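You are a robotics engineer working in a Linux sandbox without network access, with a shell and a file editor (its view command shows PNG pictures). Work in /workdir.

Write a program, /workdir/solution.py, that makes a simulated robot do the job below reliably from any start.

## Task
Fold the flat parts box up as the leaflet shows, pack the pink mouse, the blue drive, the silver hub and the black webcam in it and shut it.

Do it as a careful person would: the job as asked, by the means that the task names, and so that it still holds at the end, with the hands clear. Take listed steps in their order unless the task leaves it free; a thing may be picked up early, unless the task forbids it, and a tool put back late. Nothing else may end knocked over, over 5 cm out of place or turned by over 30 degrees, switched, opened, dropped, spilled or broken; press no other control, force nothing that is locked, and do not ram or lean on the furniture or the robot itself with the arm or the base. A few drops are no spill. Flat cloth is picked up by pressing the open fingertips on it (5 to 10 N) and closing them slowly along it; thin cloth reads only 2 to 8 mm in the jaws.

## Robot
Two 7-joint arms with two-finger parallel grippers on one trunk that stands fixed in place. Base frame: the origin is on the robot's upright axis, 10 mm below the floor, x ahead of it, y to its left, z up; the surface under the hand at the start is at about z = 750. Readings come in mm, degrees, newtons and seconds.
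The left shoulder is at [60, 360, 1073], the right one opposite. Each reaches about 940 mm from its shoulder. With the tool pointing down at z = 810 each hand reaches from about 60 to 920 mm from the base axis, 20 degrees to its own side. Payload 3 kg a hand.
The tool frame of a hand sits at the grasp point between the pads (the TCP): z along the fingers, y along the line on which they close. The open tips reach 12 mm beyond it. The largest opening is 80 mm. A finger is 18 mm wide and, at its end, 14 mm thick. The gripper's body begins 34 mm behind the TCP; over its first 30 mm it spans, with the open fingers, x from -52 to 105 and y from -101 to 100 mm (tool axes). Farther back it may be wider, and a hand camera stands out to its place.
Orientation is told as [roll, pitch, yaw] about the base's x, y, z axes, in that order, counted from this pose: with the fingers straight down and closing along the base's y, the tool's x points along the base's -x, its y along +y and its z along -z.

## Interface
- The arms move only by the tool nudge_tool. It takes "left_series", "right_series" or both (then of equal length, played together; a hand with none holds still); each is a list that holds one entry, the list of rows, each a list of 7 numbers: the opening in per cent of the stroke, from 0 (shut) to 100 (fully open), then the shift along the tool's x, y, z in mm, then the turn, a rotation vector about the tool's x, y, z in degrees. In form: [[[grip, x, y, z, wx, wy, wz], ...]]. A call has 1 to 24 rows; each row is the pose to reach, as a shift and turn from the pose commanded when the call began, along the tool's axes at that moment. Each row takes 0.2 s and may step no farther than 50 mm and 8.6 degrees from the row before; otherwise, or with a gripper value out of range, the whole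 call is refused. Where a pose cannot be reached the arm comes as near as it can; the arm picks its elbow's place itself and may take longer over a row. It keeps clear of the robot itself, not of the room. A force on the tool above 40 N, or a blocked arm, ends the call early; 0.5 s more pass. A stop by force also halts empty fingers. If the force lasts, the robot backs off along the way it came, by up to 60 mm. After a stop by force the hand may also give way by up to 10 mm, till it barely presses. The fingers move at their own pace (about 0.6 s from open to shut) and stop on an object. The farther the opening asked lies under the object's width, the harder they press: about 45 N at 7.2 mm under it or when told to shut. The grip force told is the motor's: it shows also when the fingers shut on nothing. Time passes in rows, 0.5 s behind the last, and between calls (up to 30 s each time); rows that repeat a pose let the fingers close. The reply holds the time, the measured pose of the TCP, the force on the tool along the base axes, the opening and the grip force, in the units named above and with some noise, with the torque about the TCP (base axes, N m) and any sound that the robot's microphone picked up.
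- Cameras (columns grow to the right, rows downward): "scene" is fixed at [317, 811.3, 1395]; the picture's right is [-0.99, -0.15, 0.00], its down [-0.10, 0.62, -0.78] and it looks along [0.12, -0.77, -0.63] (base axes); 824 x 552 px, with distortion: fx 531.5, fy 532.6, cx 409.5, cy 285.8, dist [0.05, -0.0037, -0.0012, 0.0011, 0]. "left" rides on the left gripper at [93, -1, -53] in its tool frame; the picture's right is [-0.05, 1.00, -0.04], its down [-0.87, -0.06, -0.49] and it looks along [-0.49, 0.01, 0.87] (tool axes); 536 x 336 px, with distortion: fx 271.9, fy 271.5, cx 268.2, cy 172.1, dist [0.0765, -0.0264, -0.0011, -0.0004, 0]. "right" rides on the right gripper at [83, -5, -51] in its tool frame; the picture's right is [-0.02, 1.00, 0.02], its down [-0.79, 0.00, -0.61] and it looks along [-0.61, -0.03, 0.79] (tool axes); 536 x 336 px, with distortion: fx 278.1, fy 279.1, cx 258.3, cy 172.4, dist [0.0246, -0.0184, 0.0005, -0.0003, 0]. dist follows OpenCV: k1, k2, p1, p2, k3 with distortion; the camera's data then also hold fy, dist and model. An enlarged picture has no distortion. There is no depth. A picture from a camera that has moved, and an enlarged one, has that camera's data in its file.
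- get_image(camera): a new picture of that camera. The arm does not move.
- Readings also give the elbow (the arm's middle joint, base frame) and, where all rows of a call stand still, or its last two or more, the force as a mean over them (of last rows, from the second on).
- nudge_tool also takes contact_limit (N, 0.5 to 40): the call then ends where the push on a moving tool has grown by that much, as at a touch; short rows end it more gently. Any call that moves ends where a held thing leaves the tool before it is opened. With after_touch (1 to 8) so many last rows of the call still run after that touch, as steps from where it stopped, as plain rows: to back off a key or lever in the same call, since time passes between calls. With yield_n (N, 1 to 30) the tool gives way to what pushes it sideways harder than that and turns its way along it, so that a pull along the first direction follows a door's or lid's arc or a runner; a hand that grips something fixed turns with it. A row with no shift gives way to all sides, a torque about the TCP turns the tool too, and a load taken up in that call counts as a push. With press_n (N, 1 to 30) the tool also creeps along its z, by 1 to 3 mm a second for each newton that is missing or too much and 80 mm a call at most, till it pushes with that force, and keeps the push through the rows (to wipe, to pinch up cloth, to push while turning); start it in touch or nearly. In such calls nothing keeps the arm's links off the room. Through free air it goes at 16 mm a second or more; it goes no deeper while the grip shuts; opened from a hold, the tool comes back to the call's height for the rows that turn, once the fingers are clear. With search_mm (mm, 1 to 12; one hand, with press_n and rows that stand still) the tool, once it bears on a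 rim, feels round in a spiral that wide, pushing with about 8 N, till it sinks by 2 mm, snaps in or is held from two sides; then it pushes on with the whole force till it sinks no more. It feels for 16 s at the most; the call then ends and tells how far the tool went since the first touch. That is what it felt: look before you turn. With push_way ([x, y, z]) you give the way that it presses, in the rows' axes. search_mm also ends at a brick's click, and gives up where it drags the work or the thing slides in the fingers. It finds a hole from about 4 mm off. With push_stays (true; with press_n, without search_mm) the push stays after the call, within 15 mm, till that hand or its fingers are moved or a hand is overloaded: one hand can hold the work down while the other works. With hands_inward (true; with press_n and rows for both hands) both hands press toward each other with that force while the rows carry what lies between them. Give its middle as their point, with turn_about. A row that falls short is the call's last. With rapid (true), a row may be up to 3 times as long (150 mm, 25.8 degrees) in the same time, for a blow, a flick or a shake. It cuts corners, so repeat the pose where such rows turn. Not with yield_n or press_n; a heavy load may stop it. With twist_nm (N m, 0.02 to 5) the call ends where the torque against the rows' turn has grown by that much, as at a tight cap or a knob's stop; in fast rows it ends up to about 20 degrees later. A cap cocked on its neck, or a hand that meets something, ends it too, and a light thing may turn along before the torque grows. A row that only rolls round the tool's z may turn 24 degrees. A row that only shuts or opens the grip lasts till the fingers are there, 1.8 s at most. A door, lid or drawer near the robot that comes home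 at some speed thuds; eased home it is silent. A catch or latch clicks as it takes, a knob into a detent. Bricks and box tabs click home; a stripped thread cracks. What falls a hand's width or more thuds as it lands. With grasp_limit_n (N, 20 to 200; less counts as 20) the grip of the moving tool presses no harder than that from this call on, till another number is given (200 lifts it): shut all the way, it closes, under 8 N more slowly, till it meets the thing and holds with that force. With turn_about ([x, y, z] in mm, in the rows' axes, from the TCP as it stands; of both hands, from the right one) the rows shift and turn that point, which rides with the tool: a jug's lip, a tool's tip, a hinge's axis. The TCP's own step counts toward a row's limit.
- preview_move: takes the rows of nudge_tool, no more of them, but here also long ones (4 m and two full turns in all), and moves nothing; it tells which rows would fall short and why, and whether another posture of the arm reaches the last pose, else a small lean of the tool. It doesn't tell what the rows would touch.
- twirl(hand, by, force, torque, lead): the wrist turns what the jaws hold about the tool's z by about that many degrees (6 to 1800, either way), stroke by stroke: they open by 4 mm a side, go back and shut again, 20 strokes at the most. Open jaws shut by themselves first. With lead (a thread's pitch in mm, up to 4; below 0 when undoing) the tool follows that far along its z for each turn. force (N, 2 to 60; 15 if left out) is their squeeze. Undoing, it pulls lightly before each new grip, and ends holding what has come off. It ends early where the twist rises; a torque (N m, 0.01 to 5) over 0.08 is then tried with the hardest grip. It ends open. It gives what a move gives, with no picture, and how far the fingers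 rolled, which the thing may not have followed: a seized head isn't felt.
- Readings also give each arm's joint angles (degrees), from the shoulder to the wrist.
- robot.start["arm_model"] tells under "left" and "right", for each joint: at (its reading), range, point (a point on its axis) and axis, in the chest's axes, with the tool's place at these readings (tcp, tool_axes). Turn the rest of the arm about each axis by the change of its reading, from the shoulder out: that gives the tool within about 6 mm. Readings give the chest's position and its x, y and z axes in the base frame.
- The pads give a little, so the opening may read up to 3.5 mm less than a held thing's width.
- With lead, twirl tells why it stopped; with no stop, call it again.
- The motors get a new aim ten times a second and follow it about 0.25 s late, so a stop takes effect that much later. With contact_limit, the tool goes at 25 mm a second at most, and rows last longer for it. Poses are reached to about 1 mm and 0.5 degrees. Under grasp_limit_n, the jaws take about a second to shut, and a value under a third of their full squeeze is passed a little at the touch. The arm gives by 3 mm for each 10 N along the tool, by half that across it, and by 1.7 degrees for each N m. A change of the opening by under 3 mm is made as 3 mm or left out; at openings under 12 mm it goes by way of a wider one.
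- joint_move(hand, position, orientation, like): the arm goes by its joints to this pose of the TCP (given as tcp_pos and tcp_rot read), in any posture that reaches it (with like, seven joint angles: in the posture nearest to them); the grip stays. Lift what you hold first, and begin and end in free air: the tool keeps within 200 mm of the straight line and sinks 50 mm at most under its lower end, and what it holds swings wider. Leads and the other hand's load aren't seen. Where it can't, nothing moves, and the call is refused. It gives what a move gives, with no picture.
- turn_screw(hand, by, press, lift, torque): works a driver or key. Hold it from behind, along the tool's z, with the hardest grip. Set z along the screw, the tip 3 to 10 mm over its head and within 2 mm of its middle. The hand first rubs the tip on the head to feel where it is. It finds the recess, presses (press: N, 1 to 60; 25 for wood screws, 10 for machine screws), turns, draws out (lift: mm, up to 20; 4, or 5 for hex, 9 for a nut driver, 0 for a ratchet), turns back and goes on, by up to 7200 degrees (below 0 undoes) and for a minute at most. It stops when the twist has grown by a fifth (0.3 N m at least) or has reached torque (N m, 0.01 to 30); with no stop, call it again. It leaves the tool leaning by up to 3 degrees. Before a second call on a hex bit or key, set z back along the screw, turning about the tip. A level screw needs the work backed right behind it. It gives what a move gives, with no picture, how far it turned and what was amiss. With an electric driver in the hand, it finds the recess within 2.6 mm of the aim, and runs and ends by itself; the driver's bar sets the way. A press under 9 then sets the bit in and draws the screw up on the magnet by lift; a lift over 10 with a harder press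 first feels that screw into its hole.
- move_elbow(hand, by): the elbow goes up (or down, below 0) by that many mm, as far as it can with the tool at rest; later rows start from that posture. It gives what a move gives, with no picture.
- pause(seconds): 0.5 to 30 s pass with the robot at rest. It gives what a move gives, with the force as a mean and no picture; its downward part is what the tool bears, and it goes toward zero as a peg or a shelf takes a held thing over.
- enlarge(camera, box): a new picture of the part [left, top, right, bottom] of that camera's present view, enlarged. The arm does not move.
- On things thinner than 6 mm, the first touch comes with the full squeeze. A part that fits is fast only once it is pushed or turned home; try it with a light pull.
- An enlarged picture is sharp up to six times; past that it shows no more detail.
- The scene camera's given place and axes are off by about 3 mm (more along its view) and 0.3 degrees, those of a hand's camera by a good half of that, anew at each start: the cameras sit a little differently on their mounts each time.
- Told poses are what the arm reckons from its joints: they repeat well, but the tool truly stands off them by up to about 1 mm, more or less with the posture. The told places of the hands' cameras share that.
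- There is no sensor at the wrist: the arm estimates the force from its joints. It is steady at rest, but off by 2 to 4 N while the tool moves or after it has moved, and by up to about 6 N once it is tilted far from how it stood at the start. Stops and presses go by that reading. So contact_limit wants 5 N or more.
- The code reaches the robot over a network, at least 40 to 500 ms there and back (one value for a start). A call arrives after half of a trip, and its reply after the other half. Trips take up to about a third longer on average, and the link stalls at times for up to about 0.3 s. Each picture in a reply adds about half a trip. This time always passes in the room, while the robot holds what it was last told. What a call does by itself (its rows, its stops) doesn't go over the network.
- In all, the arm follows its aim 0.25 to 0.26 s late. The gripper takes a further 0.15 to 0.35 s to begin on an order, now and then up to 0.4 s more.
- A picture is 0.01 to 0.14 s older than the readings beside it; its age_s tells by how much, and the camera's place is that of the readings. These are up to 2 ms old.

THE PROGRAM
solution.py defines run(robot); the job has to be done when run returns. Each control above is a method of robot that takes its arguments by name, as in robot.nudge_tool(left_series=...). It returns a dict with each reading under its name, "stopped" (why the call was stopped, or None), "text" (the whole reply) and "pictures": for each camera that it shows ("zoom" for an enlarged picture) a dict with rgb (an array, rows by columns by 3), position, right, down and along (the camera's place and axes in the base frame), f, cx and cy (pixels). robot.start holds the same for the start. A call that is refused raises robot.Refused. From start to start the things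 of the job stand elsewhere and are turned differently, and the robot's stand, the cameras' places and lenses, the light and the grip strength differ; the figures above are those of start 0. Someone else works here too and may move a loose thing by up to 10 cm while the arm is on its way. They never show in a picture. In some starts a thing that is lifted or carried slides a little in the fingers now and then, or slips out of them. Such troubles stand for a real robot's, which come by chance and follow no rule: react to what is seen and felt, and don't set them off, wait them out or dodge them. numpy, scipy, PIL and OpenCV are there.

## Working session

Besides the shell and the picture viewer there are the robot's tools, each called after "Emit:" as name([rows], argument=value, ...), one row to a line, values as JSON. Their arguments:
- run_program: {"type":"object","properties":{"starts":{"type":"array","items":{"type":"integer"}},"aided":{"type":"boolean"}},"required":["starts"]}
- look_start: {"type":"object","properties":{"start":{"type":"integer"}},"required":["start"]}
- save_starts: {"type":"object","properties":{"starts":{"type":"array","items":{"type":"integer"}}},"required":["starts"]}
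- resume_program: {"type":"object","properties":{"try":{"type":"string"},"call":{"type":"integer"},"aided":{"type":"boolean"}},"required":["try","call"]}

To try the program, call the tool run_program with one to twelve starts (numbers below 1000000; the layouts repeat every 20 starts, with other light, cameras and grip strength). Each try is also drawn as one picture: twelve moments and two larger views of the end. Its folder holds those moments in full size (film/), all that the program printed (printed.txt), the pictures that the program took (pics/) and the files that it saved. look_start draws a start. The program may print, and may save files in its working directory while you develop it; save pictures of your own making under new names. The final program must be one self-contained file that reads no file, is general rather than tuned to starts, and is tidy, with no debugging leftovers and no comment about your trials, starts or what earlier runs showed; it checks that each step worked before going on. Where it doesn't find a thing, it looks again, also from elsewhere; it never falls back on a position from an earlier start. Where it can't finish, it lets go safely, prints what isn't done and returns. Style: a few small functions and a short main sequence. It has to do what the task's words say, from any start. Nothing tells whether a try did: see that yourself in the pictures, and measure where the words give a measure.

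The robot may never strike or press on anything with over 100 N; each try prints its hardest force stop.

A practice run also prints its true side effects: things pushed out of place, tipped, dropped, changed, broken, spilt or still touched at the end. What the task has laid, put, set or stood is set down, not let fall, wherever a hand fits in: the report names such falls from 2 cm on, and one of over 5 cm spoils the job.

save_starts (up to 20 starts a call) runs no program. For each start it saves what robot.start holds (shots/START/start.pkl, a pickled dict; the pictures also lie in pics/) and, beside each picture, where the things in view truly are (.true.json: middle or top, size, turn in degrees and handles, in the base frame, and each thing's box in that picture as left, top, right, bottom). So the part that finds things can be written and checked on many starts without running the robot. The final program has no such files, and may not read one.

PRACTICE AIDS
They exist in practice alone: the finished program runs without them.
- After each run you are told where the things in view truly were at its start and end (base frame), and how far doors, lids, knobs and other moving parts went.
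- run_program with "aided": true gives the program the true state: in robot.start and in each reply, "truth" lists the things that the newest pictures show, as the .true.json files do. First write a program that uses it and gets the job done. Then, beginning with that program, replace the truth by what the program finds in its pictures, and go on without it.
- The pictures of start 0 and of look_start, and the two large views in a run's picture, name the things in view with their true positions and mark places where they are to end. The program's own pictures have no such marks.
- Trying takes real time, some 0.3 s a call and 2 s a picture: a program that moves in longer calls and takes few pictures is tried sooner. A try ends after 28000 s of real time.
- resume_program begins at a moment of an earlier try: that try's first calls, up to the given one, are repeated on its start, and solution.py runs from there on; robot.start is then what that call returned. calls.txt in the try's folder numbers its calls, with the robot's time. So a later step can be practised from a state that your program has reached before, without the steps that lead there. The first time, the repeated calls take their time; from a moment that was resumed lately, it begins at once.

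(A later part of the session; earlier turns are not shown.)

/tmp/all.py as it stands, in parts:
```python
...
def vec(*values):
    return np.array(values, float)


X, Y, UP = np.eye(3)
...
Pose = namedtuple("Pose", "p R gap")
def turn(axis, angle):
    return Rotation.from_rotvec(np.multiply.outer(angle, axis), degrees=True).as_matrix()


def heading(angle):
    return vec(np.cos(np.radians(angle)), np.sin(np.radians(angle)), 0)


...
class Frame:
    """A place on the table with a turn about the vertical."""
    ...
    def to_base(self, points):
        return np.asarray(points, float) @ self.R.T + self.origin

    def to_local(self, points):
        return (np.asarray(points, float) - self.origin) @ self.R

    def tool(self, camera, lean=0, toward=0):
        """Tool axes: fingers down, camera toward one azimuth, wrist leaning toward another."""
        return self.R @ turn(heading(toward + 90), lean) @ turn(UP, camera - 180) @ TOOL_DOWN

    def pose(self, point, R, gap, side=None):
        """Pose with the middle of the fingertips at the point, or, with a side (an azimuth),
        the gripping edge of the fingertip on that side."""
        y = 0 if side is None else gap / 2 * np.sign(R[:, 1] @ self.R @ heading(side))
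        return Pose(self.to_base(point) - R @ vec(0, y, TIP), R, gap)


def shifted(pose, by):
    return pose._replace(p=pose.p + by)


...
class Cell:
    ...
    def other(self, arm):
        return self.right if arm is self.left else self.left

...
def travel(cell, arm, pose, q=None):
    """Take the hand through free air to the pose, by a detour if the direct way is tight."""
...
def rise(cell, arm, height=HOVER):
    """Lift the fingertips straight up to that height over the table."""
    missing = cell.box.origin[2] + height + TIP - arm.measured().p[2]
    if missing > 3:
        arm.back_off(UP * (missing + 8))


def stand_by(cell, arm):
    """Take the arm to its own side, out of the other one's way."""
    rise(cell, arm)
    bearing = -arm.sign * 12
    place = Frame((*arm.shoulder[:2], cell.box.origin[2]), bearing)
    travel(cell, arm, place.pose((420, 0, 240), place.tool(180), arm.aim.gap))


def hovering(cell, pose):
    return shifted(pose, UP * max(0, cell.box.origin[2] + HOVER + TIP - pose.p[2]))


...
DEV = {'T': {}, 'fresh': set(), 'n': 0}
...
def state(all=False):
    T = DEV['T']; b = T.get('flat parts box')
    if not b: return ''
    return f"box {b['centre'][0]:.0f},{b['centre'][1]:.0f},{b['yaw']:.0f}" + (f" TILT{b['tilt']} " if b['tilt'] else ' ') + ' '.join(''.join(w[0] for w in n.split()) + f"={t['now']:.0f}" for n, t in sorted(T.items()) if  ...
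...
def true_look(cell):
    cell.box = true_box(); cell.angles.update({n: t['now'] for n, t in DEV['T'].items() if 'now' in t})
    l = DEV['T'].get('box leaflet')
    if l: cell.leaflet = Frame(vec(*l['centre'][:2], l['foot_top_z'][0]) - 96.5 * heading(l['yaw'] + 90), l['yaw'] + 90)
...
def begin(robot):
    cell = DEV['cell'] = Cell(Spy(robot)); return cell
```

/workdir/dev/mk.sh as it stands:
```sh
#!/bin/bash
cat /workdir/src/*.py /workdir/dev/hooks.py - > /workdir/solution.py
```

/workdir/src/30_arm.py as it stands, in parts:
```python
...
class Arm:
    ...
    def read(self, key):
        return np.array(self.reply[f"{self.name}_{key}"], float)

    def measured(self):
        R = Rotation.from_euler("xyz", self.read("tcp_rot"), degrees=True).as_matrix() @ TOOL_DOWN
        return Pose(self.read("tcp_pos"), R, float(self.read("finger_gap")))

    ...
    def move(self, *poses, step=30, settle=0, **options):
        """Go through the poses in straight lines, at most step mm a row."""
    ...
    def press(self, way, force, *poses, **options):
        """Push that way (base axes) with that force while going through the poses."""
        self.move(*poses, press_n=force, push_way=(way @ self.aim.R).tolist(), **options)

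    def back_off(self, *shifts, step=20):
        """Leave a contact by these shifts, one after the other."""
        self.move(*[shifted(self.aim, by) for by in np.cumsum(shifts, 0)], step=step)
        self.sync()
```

Emit:
run_program(starts=[13], aided=true)

```text
start 13: the program ran to its end; ended at 86 s after 48 calls; force stops 0; side effects: sp box is still touched; picture: runs/029_start13/film.png
truly, at the start (base frame, mm): flat parts box middle [526.0, 209.0, 736.0], turned 0.0 degrees; pink mouse middle [547.0, -215.0, 749.0], turned -137.0 degrees; flat parts box inside top [526.0, 211.0, 737.0], turned 0.0 degrees; blue drive middle [591.0, -72.0, 743.0], turned 83.0 degrees; silver hub middle [462.0, -30.0, 743.0], turned -172.0 degrees; black webcam middle [462.0, -137.0, 747.0], turned 110.0 degrees; flat parts box right back ear middle [650.0, 312.0, 736.0], turned to 0.0 degrees (shut 90.0, open 0.0); flat parts box right side middle [650.0, 209.0, 736.0], turned to 0.0 degrees (shut 90.0, open 0.0); box leaflet middle [861.0, 247.0, 867.0], turned -88.0 degrees; flat parts box back wall middle [527.0, 314.0, 736.0], turned to -0.0 degrees (shut 90.0, open 0.0); flat parts box right lid wing middle [641.0, 415.0, 736.0], turned to 0.0 degrees (shut 90.0, open 0.0); flat parts box lid middle [527.0, 413.0, 736.0], turned to 0.0 degrees (shut 90.0, open 0.0); flat parts box right front ear middle [649.0, 102.0, 736.0], turned to -0.0 degrees (shut 90.0, open 0.0); flat parts box front wall middle [525.0, 105.0, 736.0], turned to -0.0 degrees (shut 90.0, open 0.0); flat parts box wall top middle [525.0, 79.0, 736.0], turned to -0.0 degrees (shut 90.0, open 0.0); flat parts box left back ear middle [403.0, 314.0, 736.0], turned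 to 0.0 degrees (shut 90.0, open 0.0)
truly, at the end (base frame, mm): flat parts box middle [524.0, 212.0, 736.0], turned 1.0 degrees; flat parts box inside top [524.0, 214.0, 737.0], turned 1.0 degrees; blue drive middle [591.0, -72.0, 743.0], turned 83.0 degrees; silver hub middle [462.0, -30.0, 743.0], turned -172.0 degrees; flat parts box right side middle [647.0, 214.0, 744.0], turned to 20.1 degrees (shut 90.0, open 0.0); flat parts box right back ear middle [645.0, 317.0, 744.0], turned to -0.0 degrees (shut 90.0, open 0.0); flat parts box front wall middle [526.0, 108.0, 736.0], turned to 0.0 degrees (shut 90.0, open 0.0); flat parts box left side middle [400.0, 210.0, 736.0], turned to 0.0 degrees (shut 90.0, open 0.0); flat parts box wall top middle [526.0, 82.0, 736.0], turned to -0.0 degrees (shut 90.0, open 0.0); flat parts box left front ear middle [402.0, 103.0, 736.0], turned to 0.0 degrees (shut 90.0, open 0.0); flat parts box inner wall middle [526.0, 56.0, 736.0], turned to -0.0 degrees (shut 90.0, open 0.0); flat parts box back wall middle [523.0, 316.0, 736.0], turned to 0.0 degrees (shut 90.0, open 0.0); flat parts box right front ear middle [648.0, 107.0, 744.0], turned to -0.0 degrees (shut 90.0, open 0.0); flat parts box right lid wing middle [636.0, 420.0, 736.0], turned to 0.0 degrees (shut 90.0, open 0.0); flat parts box left back ear middle [399.0, 314.0, 736.0], turned to 0.0 degrees (shut 90.0, open 0.0); flat parts box lid middle [521.0, 415.0, 736.0], turned to -0.0 degrees (shut 90.0, open 0.0)
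truly, parts that move: flat parts box right back ear turns from 90 (shut) to 0 (open) degrees: 0 at the start, 0 to 0 on the way, -0 at the end; flat parts box right side turns from 90 (shut) to 0 (open) degrees: 0 at the start, 0 to 43.4 on the way, 20.1 at the end; flat parts box back wall turns from 90 (shut) to 0 (open) degrees: -0 at the start, -0 to -0 on the way, 0 at the end; flat parts box right lid wing turns from 90 (shut) to 0 (open) degrees: 0 at the start, 0 to 0 on the way, 0 at the end; flat parts box lid turns from 90 (shut) to 0 (open) degrees: 0 at the start, 0 to 0 on the way, -0 at the end; flat parts box right front ear turns from 90 (shut) to 0 (open) degrees: -0 at the start, -0 to -0 on the way, -0 at the end; flat parts box front wall turns from 90 (shut) to 0 (open) degrees: -0 at the start, -0 to -0 on the way, 0 at the end; flat parts box wall top turns from 90 (shut) to 0 (open) degrees: -0 at the start, -0 to -0 on the way, -0 at the end
0 0 6 1.5:0.8(12,-3) 5.1:5.4(11,-3) 8.6:9.9(10,-4) 9.8:11.3(10,-4) 11.6:13.6(8,-4) 12.8:15.4(9,-4) 14.3:17.3(10,-4) 15.9:19.5(9,-3) 18.3:22.5(8,-3) 20.5:25.7(9,-2) 22.3:7.7(-2,-4) rest 7.7 box 525,211,0 rs=8
0 20 7 4.4:8.6(8,-0) 7.6:12.8(6,-3) 11.2:17.7(7,-3) 12.4:19.1(8,-4) 13.4:20.3(8,-4) 15.2:22.6(8,-4) 16.6:24.9(7,-5) 17.5:26.1(6,-5) 19.7:29.2(6,-5) 21.3:31.7(4,-5) 24.0:35.6(4,-5) rest 14.7 box 524,211,1 rs=15
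12 0 8 2.9:17.3(10,0) 5.6:21.1(9,-1) 8.7:25.3(6,-3) 10.2:27.3(6,-5) 11.0:28.7(6,-5) 12.5:30.5(6,-5) 13.5:32.3(5,-5) 15.0:34.3(4,-5) 16.6:37.2(4,-4) 18.4:39.9(3,-4) 20.7:43.4(2,-4) rest 20.1 box 524,212,1 rs=20
```

```bash
cd /workdir
dev/mk.sh <<'E'
def run(robot):
    cell = begin(robot); true_look(cell); arm = cell.right; box = cell.box = Frame((458.6, 160.1, 743.48), -7.91)
    cell.left.press(-UP, 22, settle=9, push_stays=True)
    inward = box.R @ X
    for gap, yaw, pitch, inter, pump in ((80, 0, 0, 6, 0), (80, 0, -20, 7, 0), (80, 0, 0, 8, 1), (0, 0, 0, 8, 0), (80, 15, 0, 8, 0)):
        R = box.R @ turn(Y, -2.7 if gap else 0) @ box.R.T @ box.tool(-90 + yaw, -pitch, -90)
        off = (40 if gap else -13) * np.sign(R[:, 1] @ -inward)
        def at(x, z): return Pose(box.to_base((-101.5 - x, -60, z + abs(pitch) / 10)) - R @ vec(0, off, 12), R, gap)
        def tip():
            m = arm.measured(); return cell.box.to_local(m.p + m.R @ vec(0, off, 12))
        arm.move(at(53, 8), step=20, settle=3)
        arm.move(at(53, -0.3), step=3, settle=1)
        out = []
        for a in (0, 5, 10, 5, 0, -1) * pump + (0, 5, 10, 12, 14, 16, 18, 20):
            c, s, _ = heading(a)
            if a < 0: arm.move(at(50, 1.5), at(50, -.3), step=1, settle=2)
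            else: arm.move(at(45 * c + 1.5 * s - inter, 45 * s + (1.5 if out and a == 0 and len(out) < 6 else 0)), step=2, settle=2)
            F = arm.read('contact_force') @ box.R
            out.append('%.1f:%.1f(%.0f,%.0f)' % (tip()[2], DEV['T']['left side']['now'], F[0], F[2]))
            if a > 7 and DEV['T']['left side']['now'] < 2 or DEV['T']['left side']['now'] > 15: break
        arm.move(at(50, 30)); print(gap, yaw, pitch, inter, ' '.join(out), 'rest', DEV['T']['left side']['now'], state())
E
```

```text
(no output)
```

Emit:
resume_program(try="018_start14", call=8, aided=true)

```text
start 14: the program ran to its end; ended at 106 s after 59 calls; force stops 0; side effects: sp box is still touched; picture: runs/030_start14/film.png
truly, at the start (base frame, mm): flat parts box middle [458.0, 160.0, 745.0], turned -8.0 degrees; pink mouse middle [379.0, -285.0, 759.0], turned -151.0 degrees; flat parts box inside top [459.0, 162.0, 746.0], turned -8.0 degrees; blue drive middle [465.0, -179.0, 752.0], turned 73.0 degrees; silver hub middle [340.0, -162.0, 752.0], turned 83.0 degrees; black webcam middle [654.0, -156.0, 756.0], turned 141.0 degrees; box leaflet middle [772.0, 241.0, 876.0], turned -85.0 degrees; flat parts box right side middle [581.0, 143.0, 745.0], turned to 0.0 degrees (shut 90.0, open 0.0); flat parts box right back ear middle [596.0, 246.0, 745.0], turned to 0.0 degrees (shut 90.0, open 0.0); flat parts box right front ear middle [566.0, 37.0, 745.0], turned to -0.0 degrees (shut 90.0, open 0.0); flat parts box back wall middle [473.0, 263.0, 745.0], turned to -0.0 degrees (shut 90.0, open 0.0); flat parts box front wall middle [444.0, 57.0, 745.0], turned to -0.0 degrees (shut 90.0, open 0.0); flat parts box right lid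 wing middle [600.0, 348.0, 745.0], turned to 0.0 degrees (shut 90.0, open 0.0); flat parts box wall top middle [440.0, 31.0, 745.0], turned to -0.0 degrees (shut 90.0, open 0.0); flat parts box inner wall middle [437.0, 6.0, 745.0], turned to 0.0 degrees (shut 90.0, open 0.0); flat parts box lid middle [487.0, 361.0, 745.0], turned to 0.0 degrees (shut 90.0, open 0.0)
truly, at the end (base frame, mm): flat parts box middle [464.0, 159.0, 745.0], turned -7.0 degrees; pink mouse middle [379.0, -285.0, 759.0], turned -151.0 degrees; flat parts box inside top [465.0, 160.0, 746.0], turned -7.0 degrees; blue drive middle [465.0, -179.0, 752.0], turned 73.0 degrees; silver hub middle [340.0, -162.0, 752.0], turned 83.0 degrees; flat parts box left side middle [341.0, 173.0, 745.0], turned to -0.0 degrees (shut 90.0, open 0.0); flat parts box left front ear middle [329.0, 67.0, 745.0], turned to 0.0 degrees (shut 90.0, open 0.0); flat parts box back wall middle [476.0, 262.0, 745.0], turned to 0.0 degrees (shut 90.0, open 0.0); flat parts box right side middle [588.0, 145.0, 745.0], turned to 0.0 degrees (shut 90.0, open 0.0); flat parts box right back ear middle [599.0, 248.0, 745.0], turned to 0.0 degrees (shut 90.0, open 0.0); flat parts box front wall middle [453.0, 55.0, 745.0], turned to -0.0 degrees (shut 90.0, open 0.0); flat parts box wall top middle [450.0, 30.0, 745.0], turned to -0.0 degrees (shut 90.0, open 0.0); flat parts box left back ear middle [353.0, 276.0, 745.0], turned to 0.0 degrees (shut 90.0, open 0.0); flat parts box inner wall middle [447.0, 4.0, 745.0], turned to -0.0 degrees (shut 90.0, open 0.0); flat parts box lid middle [488.0, 361.0, 745.0], turned to -0.0 degrees (shut 90.0, open 0.0); flat parts box right front ear middle [575.0, 39.0, 745.0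], turned to -0.0 degrees (shut 90.0, open 0.0)
truly, parts that move: flat parts box right side turns from 90 (shut) to 0 (open) degrees: 0 at the start, 0 to 0 on the way, 0 at the end; flat parts box right back ear turns from 90 (shut) to 0 (open) degrees: 0 at the start, 0 to 0 on the way, 0 at the end; flat parts box right front ear turns from 90 (shut) to 0 (open) degrees: -0 at the start, -0 to -0 on the way, -0 at the end; flat parts box back wall turns from 90 (shut) to 0 (open) degrees: -0 at the start, -0 to -0 on the way, 0 at the end; flat parts box front wall turns from 90 (shut) to 0 (open) degrees: -0 at the start, -0 to -0 on the way, -0 at the end; flat parts box right lid wing turns from 90 (shut) to 0 (open) degrees: 0 at the start, 0 to 0 on the way, 0 at the end; flat parts box wall top turns from 90 (shut) to 0 (open) degrees: -0 at the start, -0 to -0 on the way, -0 at the end; flat parts box inner wall turns from 90 (shut) to 0 (open) degrees: 0 at the start, 0 to 0 on the way, -0 at the end
80 0 0 6 1.4:-0.0(-12,3) 2.7:1.3(-9,-1) 5.9:5.4(-8,-4) 7.6:7.4(-6,-3) 10.7:0.3(-2,0) rest 0.3 box 462,160,-8 
80 0 -20 7 4.5:0.2(-8,6) 5.1:0.7(-7,-3) 8.1:5.0(-10,-1) 9.9:6.9(-8,-3) 10.8:8.3(-10,-3) 11.7:9.4(-8,-4) 15.9:-0.0(-3,-1) rest -0.0 box 463,159,-7 
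80 0 0 8 1.7:-0.0(-9,3) 2.1:0.8(-10,-1) 5.9:5.4(-11,-2) 2.6:1.2(-7,-0) 1.6:0.1(-7,1) 1.4:0.1(-2,5) 1.5:0.1(-8,6) 2.2:1.1(-7,-2) 5.9:5.9(-5,-3) 6.6:6.7(-7,-3) 8.5:8.9(-8,-5) 11.8:-0.0(-3,-2) rest -0.0 box 463,159,-7 
0 0 0 8 1.0:-0.0(-9,2) 2.3:1.7(-8,-1) 5.7:6.2(-6,-3) 7.5:8.3(-6,-4) 8.7:10.2(-7,-4) 10.4:11.9(-6,-4) 11.5:13.3(-7,-4) 12.5:14.3(-9,-5) rest 0.1 box 464,159,-7 
80 15 0 8 1.6:0.1(-11,4) 2.5:1.1(-10,1) 5.6:5.5(-8,-2) 6.8:7.0(-8,-3) 8.4:8.7(-7,-3) 9.8:10.3(-6,-3) 13.8:-0.0(-2,-2) rest -0.0 box 464,159,-7
```

```bash
cd /workdir && dev/mk.sh <<'E'
def run(robot):
    cell = begin(robot); true_look(cell); arm = cell.right; box = cell.box = Frame((458.6, 160.1, 743.48), -7.91)
    cell.left.press(-UP, 24, settle=9, push_stays=True)
    inward = box.R @ X
    for gap in (80, 0):
        R = box.R @ turn(Y, -2.7 if gap else 0) @ box.R.T @ box.tool(-90)
        off = (40 if gap else -13) * np.sign(R[:, 1] @ -inward)
        def at(x, z, y=-60): return Pose(box.to_base((-101.5 - x, y, z)) - R @ vec(0, off, 12), R, gap)
        def show(tag):
            m = arm.measured()
            print(tag, box.to_local(m.p + m.R @ vec(0, off, 12)), 'e', (m.p - arm.aim.p) @ box.R, 'F', arm.read('contact_force') @ box.R, DEV['T']['left side']['now'], DEV['T']['left side']['pivot'])
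        arm.move(at(53, 8), step=20, settle=3); show('free')
        arm.move(at(53, 0.5), step=3, settle=1)
        for y in (-60, -45, -68, -45, -60):
            arm.move(at(36, 0.5, y), step=2, settle=4); show(y)
    for a in (5, 10, 15, 20, 25, 30, 40, 50, 60):
        c, s, _ = heading(a)
        arm.move(at(45 * c + 1.5 * s - 12, 45 * s), step=2, settle=4); show(a)
    for a in (90, 110, 130, 140, 130, 110, 90, 70, 50):
        c, s, _ = heading(a)
        arm.move(at(35 * c + 1.5 * s - 5, 35 * s + 1.5), step=4, settle=4); show(a)
E
```

```text
(no output)
```

Emit:
resume_program(try="018_start14", call=8, aided=true)

```text
start 14: the program crashed; ended at 51 s after 16 calls; force stops 1, the hardest at 40 N; side effects: sp box is still touched; picture: runs/031_start14/film.png
truly, at the start (base frame, mm): flat parts box middle [458.0, 160.0, 745.0], turned -8.0 degrees; pink mouse middle [379.0, -285.0, 759.0], turned -151.0 degrees; flat parts box inside top [459.0, 162.0, 746.0], turned -8.0 degrees; blue drive middle [465.0, -179.0, 752.0], turned 73.0 degrees; silver hub middle [340.0, -162.0, 752.0], turned 83.0 degrees; black webcam middle [654.0, -156.0, 756.0], turned 141.0 degrees; box leaflet middle [772.0, 241.0, 876.0], turned -85.0 degrees; flat parts box right side middle [581.0, 143.0, 745.0], turned to 0.0 degrees (shut 90.0, open 0.0); flat parts box right back ear middle [596.0, 246.0, 745.0], turned to 0.0 degrees (shut 90.0, open 0.0); flat parts box right front ear middle [566.0, 37.0, 745.0], turned to -0.0 degrees (shut 90.0, open 0.0); flat parts box back wall middle [473.0, 263.0, 745.0], turned to -0.0 degrees (shut 90.0, open 0.0); flat parts box front wall middle [444.0, 57.0, 745.0], turned to -0.0 degrees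 (shut 90.0, open 0.0); flat parts box right lid wing middle [600.0, 348.0, 745.0], turned to 0.0 degrees (shut 90.0, open 0.0); flat parts box wall top middle [440.0, 31.0, 745.0], turned to -0.0 degrees (shut 90.0, open 0.0); flat parts box inner wall middle [437.0, 6.0, 745.0], turned to 0.0 degrees (shut 90.0, open 0.0); flat parts box lid middle [487.0, 361.0, 745.0], turned to 0.0 degrees (shut 90.0, open 0.0)
truly, at the end (base frame, mm): flat parts box middle [471.0, 162.0, 745.0], turned -7.0 degrees; flat parts box inside top [471.0, 164.0, 746.0], turned -7.0 degrees; blue drive middle [465.0, -179.0, 752.0], turned 73.0 degrees; silver hub middle [340.0, -162.0, 752.0], turned 83.0 degrees; black webcam middle [654.0, -156.0, 756.0], turned 141.0 degrees; flat parts box left side middle [348.0, 177.0, 745.0], turned to 0.0 degrees (shut 90.0, open 0.0); flat parts box left front ear middle [335.0, 71.0, 745.0], turned to 0.0 degrees (shut 90.0, open 0.0); flat parts box back wall middle [484.0, 266.0, 745.0], turned to 0.0 degrees (shut 90.0, open 0.0); flat parts box right side middle [594.0, 147.0, 745.0], turned to 0.0 degrees (shut 90.0, open 0.0); flat parts box right back ear middle [606.0, 250.0, 745.0], turned to 0.0 degrees (shut 90.0, open 0.0); flat parts box front wall middle [458.0, 59.0, 745.0], turned to 0.0 degrees (shut 90.0, open 0.0); flat parts box left back ear middle [361.0, 280.0, 745.0], turned to 0.0 degrees (shut 90.0, open 0.0); flat parts box lid middle [496.0, 364.0, 745.0], turned to -0.0 degrees (shut 90.0, open 0.0); flat parts box right front ear middle [581.0, 41.0, 745.0], turned to -0.0 degrees (shut 90.0, open 0.0); flat parts box wall top middle [455.0, 33.0, 745.0], turned to 0.0 degrees (shut 90.0, open 0.0); flat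 parts box right lid wing middle [609.0, 353.0, 745.0], turned to 0.0 degrees (shut 90.0, open 0.0)
truly, parts that move: flat parts box right side turns from 90 (shut) to 0 (open) degrees: 0 at the start, 0 to 0 on the way, 0 at the end; flat parts box right back ear turns from 90 (shut) to 0 (open) degrees: 0 at the start, 0 to 0 on the way, 0 at the end; flat parts box right front ear turns from 90 (shut) to 0 (open) degrees: -0 at the start, -0 to -0 on the way, -0 at the end; flat parts box back wall turns from 90 (shut) to 0 (open) degrees: -0 at the start, -0 to -0 on the way, 0 at the end; flat parts box front wall turns from 90 (shut) to 0 (open) degrees: -0 at the start, -0 to -0 on the way, 0 at the end; flat parts box right lid wing turns from 90 (shut) to 0 (open) degrees: 0 at the start, 0 to 0 on the way, 0 at the end; flat parts box wall top turns from 90 (shut) to 0 (open) degrees: -0 at the start, -0 to -0 on the way, 0 at the end; flat parts box inner wall turns from 90 (shut) to 0 (open) degrees: 0 at the start, 0 to 0 on the way, -0 at the end
free [-154.5  -60.1    8.6] e [0.1 0.1 0.5] F [-2.8 -1.2 -1.5] 0.0 [359.0, 174.0, 745.0]
-60 [-142.2  -60.4    1.4] e [-4.5  0.   0.3] F [-12.5  -2.1   3.1] -0.0 [361.0, 173.0, 745.0]
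-45 [-140.9  -47.9    1.7] e [-3.2 -2.1  0.5] F [-11.3 -10.9   4.7] 0.0 [363.0, 174.0, 745.0]
-68 [-138.5  -65.9    1.6] e [-1.   2.1  0.8] F [-4.1  3.4  0.1] 0.0 [364.0, 171.0, 745.0]
-45 [-139.3  -47.5    1.8] e [-1.6 -1.9  0.7] F [-6.3 -9.8  5.3] 0.1 [364.0, 172.0, 745.0]
-60 [-138.6  -58.     1.6] e [-1.1  2.   0.8] F [-5.5  1.9  1.3] 0.1 [364.0, 171.0, 745.0]
free [-154.2  -59.5    8. ] e [ 0.2  0.4 -0.1] F [-1.7 -1.3  0.8] 0.1 [364.0, 171.0, 745.0]
-60 [-139.2  -60.     1. ] e [-1.7 -0.1  0.5] F [-8.7 -1.9  2.1] 0.0 [364.0, 171.0, 745.0]
   #16 stopped in row 9 (right hand): the force on the tool passed its limit at 40 N (the readings are from after the stop); the commanded pose is now the measured one
Traceback (most recent call last):
  File "solution.py", line 603, in run
    arm.move(at(36, 0.5, y), step=2, settle=4); show(y)
    ~~~~~~~~^^^^^^^^^^^^^^^^^^^^^^^^^^^^^^^^^^
  File "solution.py", line 274, in move
    self.check()
    ~~~~~~~~~~^^
  File "solution.py", line 280, in check
    raise Trouble(f"the {self.name} arm: {problem}")
<run_path>.Trouble: the right arm: stopped in row 9 (right hand): the force on the tool passed its limit at 40 N (the readings are from after the stop); the commanded pose is now the measured one
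```

```bash
cd /workdir && ls runs/031_start14/film/ | tail -3; python3 -c "
import cv2,glob,numpy as np
f=sorted(glob.glob('runs/031_start14/film/*'))
a=cv2.imread(f[-1]); b=cv2.imread('runs/031_start14/film.png')[600:,640:]
b=cv2.resize(b,(int(b.shape[1]*a.shape[0]/b.shape[0]),a.shape[0]))
cv2.imwrite('pics/m.png', np.clip(np.hstack([a,b])*1.6,0,255))"
```

```text
09_51s.png
10_51s.png
11_51s.png[ WARN:0@0.060] global loadsave.cpp:1063 imwrite_ Unsupported depth image for selected encoder is fallbacked to CV_8U.
```

View /workdir/pics/m.png

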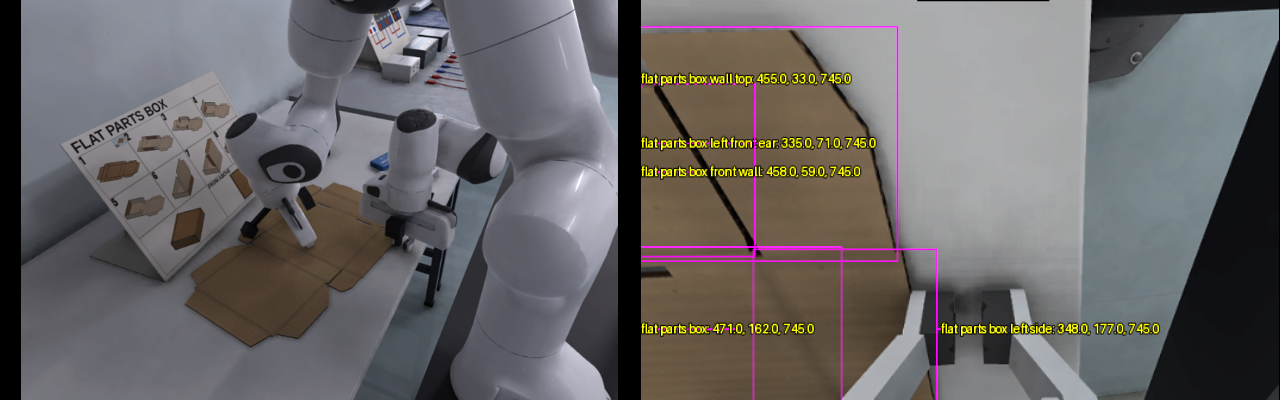

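```bash
cd /workdir
dev/mk.sh <<'E'
def run(robot):
    cell = begin(robot); true_look(cell); box = cell.box
    for arm, name, out, cam, limit in ((cell.left, 'right side', 0, 90, 20), (cell.right, 'left side', 180, -90, 200)):
        stand_by(cell, cell.other(arm)); true_look(cell); box = cell.box
        o = heading(out)
        def P(up, roll, gap, z=3):
            c, s, _ = heading(roll); d = 13 + gap / 2
            return box.pose(o * (101.5 + up + d * c) + UP * (z + d * s), box.tool(cam, -roll, out), gap)
        def show(tag):
            m = arm.measured()
            print(DEV['n'], tag, box.to_local(m.p + m.R[:, 2] * 12), 'F', arm.read('contact_force') @ box.R, 'gap', m.gap, 'grip', arm.read('grip_force'), DEV['T'][name]['now'], DEV['T']['flat parts box']['centre'], DEV['T']['flat parts box']['yaw'])
        travel(cell, arm, hovering(cell, P(-42, -2, 80)))
        for rep in range(2):
            arm.move(P(-42, -2, 80, 8), step=20); arm.move(P(-42, -2, 80, 1), step=3)
            z0 = arm.measured().p[2]
            arm.press(-UP, 28, *[P(-42, -2, g, 1) for g in (80, 80, 80, 80, 76.9, 76.9, 73.8, 73.8, 70.7, 70.7, 70.7)], grasp_limit_n=limit); show('pinch')
            for k in range(1, 9):
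                arm.press(-UP, 28, P(-42 + 1.5 * k, 3 * k, 70.7 - 3.05 * k, 1), settle=1); show(3 * k)
            arm.move(shifted(arm.aim, UP * 12)._replace(gap=80), settle=2); arm.back_off(UP * 20); show('off')
            true_look(cell); box = cell.box
        rise(cell, arm)
E
```

```text
(no output)
```

Emit:
run_program(starts=[14], aided=true)

```text
start 14: the program crashed; ended at 35 s after 22 calls; force stops 1, the hardest at 50 N; side effects: sp box is still touched; sp box right side is still touched; picture: runs/032_start14/film.png
truly, at the start (base frame, mm): flat parts box middle [458.0, 160.0, 745.0], turned -8.0 degrees; pink mouse middle [379.0, -285.0, 759.0], turned -151.0 degrees; flat parts box inside top [459.0, 162.0, 746.0], turned -8.0 degrees; blue drive middle [465.0, -179.0, 752.0], turned 73.0 degrees; silver hub middle [340.0, -162.0, 752.0], turned 83.0 degrees; black webcam middle [654.0, -156.0, 756.0], turned 141.0 degrees; box leaflet middle [772.0, 241.0, 876.0], turned -85.0 degrees; flat parts box right side middle [581.0, 143.0, 745.0], turned to 0.0 degrees (shut 90.0, open 0.0); flat parts box right back ear middle [596.0, 246.0, 745.0], turned to 0.0 degrees (shut 90.0, open 0.0); flat parts box right front ear middle [566.0, 37.0, 745.0], turned to -0.0 degrees (shut 90.0, open 0.0); flat parts box back wall middle [473.0, 263.0, 745.0], turned to -0.0 degrees (shut 90.0, open 0.0); flat parts box front wall middle [444.0, 57.0, 745.0], turned to -0.0 degrees (shut 90.0, open 0.0); flat parts box right lid wing middle [600.0, 348.0, 745.0], turned to 0.0 degrees (shut 90.0, open 0.0); flat parts box wall top middle [440.0, 31.0, 745.0], turned to -0.0 degrees (shut 90.0, open 0.0); flat parts box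 inner wall middle [437.0, 6.0, 745.0], turned to 0.0 degrees (shut 90.0, open 0.0); flat parts box lid middle [487.0, 361.0, 745.0], turned to 0.0 degrees (shut 90.0, open 0.0)
truly, at the end (base frame, mm): flat parts box middle [445.0, 163.0, 745.0], turned -9.0 degrees; pink mouse middle [379.0, -285.0, 759.0], turned -151.0 degrees; flat parts box inside top [445.0, 165.0, 746.0], turned -9.0 degrees; blue drive middle [465.0, -179.0, 752.0], turned 73.0 degrees; silver hub middle [340.0, -162.0, 752.0], turned 83.0 degrees; black webcam middle [654.0, -156.0, 756.0], turned 141.0 degrees; flat parts box right side middle [567.0, 144.0, 753.0], turned to 19.8 degrees (shut 90.0, open 0.0); flat parts box right back ear middle [582.0, 247.0, 753.0], turned to 0.0 degrees (shut 90.0, open 0.0); flat parts box right front ear middle [550.0, 39.0, 753.0], turned to 0.0 degrees (shut 90.0, open 0.0); flat parts box back wall middle [461.0, 266.0, 745.0], turned to 0.0 degrees (shut 90.0, open 0.0); flat parts box front wall middle [429.0, 60.0, 745.0], turned to 0.0 degrees (shut 90.0, open 0.0); flat parts box wall top middle [425.0, 34.0, 745.0], turned to -0.0 degrees (shut 90.0, open 0.0); flat parts box inner wall middle [421.0, 9.0, 745.0], turned to -0.0 degrees (shut 90.0, open 0.0); flat parts box right lid wing middle [590.0, 349.0, 745.0], turned to 0.0 degrees (shut 90.0, open 0.0); flat parts box lid middle [476.0, 364.0, 745.0], turned to -0.0 degrees (shut 90.0, open 0.0); box leaflet middle [772.0, 241.0, 876.0], turned -85.0 degrees
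truly, parts that move: flat parts box right side turns from 90 (shut) to 0 (open) degrees: 0 at the start, 0 to 45.1 on the way, 19.8 at the end; flat parts box right back ear turns from 90 (shut) to 0 (open) degrees: 0 at the start, 0 to 0 on the way, 0 at the end; flat parts box right front ear turns from 90 (shut) to 0 (open) degrees: -0 at the start, -0 to -0 on the way, 0 at the end; flat parts box back wall turns from 90 (shut) to 0 (open) degrees: -0 at the start, -0 to -0 on the way, 0 at the end; flat parts box front wall turns from 90 (shut) to 0 (open) degrees: -0 at the start, -0 to -0 on the way, 0 at the end; flat parts box right lid wing turns from 90 (shut) to 0 (open) degrees: 0 at the start, 0 to 0 on the way, 0 at the end; flat parts box wall top turns from 90 (shut) to 0 (open) degrees: -0 at the start, -0 to -0 on the way, -0 at the end; flat parts box inner wall turns from 90 (shut) to 0 (open) degrees: 0 at the start, 0 to 0 on the way, -0 at the end
6 pinch [113.5  -0.1   1.9] F [ 3.7  4.  28. ] gap 73.1 grip 8.8 -0.0 [462.0, 160.0, 745.0] -8.0
7 3 [113.3   0.1   4.2] F [ 5.4  3.4 29.8] gap 72.7 grip 15.5 5.8 [462.0, 160.0, 745.0] -8.0
8 6 [112.9  -0.1   6.3] F [ 7.5  3.5 30. ] gap 72.4 grip 17.8 10.9 [462.0, 159.0, 745.0] -8.0
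9 9 [112.4  -0.4   8.5] F [ 8.1  1.4 27.4] gap 71.6 grip 18.7 15.7 [462.0, 159.0, 745.0] -8.0
10 12 [111.9  -0.4  10.7] F [ 7.3  3.1 26.8] gap 71.3 grip 17.1 21.3 [462.0, 159.0, 745.0] -8.0
11 15 [110.9  -0.1  12.9] F [ 6.8  2.  28.9] gap 70.2 grip 16.7 26.8 [462.0, 159.0, 745.0] -8.0
12 18 [109.9  -0.3  14.8] F [ 4.2  3.6 31.9] gap 69.1 grip 19.2 32.4 [462.0, 159.0, 745.0] -8.0
13 21 [108.2  -0.3  17.5] F [ 2.3  2.5 30.1] gap 67.7 grip 17.3 38.8 [462.0, 159.0, 745.0] -8.0
14 24 [107.9  -0.3  20.6] F [ 3.2  3.  31.8] gap 62.3 grip 16.9 45.1 [462.0, 159.0, 745.0] -8.0
16 off [104.6   0.7  36.2] F [ 2.8 -0.4 -1.7] gap 79.6 grip 0.1 18.6 [450.0, 162.0, 745.0] -8.0
19 pinch [112.5  -1.1   2.4] F [ 3.7  2.9 26.1] gap 71.6 grip 4.6 18.6 [453.0, 161.0, 745.0] -8.0
20 3 [111.5  -1.2   4.6] F [ 2.4  3.5 28.9] gap 69.8 grip 7.6 24.1 [453.0, 161.0, 745.0] -8.0
21 6 [110.9  -1.2   6.6] F [ 1.   3.2 29.4] gap 69.1 grip 12.4 29.8 [453.0, 161.0, 745.0] -8.0
   #22 stopped in row 2 (left hand): the force on the tool passed its limit at 50 N (the readings are from after the stop); the commanded pose is now the measured one
Traceback (most recent call last):
  File "solution.py", line 606, in run
    arm.press(-UP, 28, P(-42 + 1.5 * k, 3 * k, 70.7 - 3.05 * k, 1), settle=1); show(3 * k)
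    ~~~~~~~~~^^^^^^^^^^^^^^^^^^^^^^^^^^^^^^^^^^^^^^^^^^^^^^^^^^^^^^^^^^^^^^^^
  File "solution.py", line 291, in press
    self.move(*poses, press_n=force, push_way=(way @ self.aim.R).tolist(), **options)
    ~~~~~~~~~^^^^^^^^^^^^^^^^^^^^^^^^^^^^^^^^^^^^^^^^^^^^^^^^^^^^^^^^^^^^^^^^^^^^^^^^
  File "solution.py", line 274, in move
    self.check()
    ~~~~~~~~~~^^
  File "solution.py", line 280, in check
    raise Trouble(f"the {self.name} arm: {problem}")
<run_path>.Trouble: the left arm: stopped in row 2 (left hand): the force on the tool passed its limit at 50 N (the readings are from after the stop); the commanded pose is now the measured one
```

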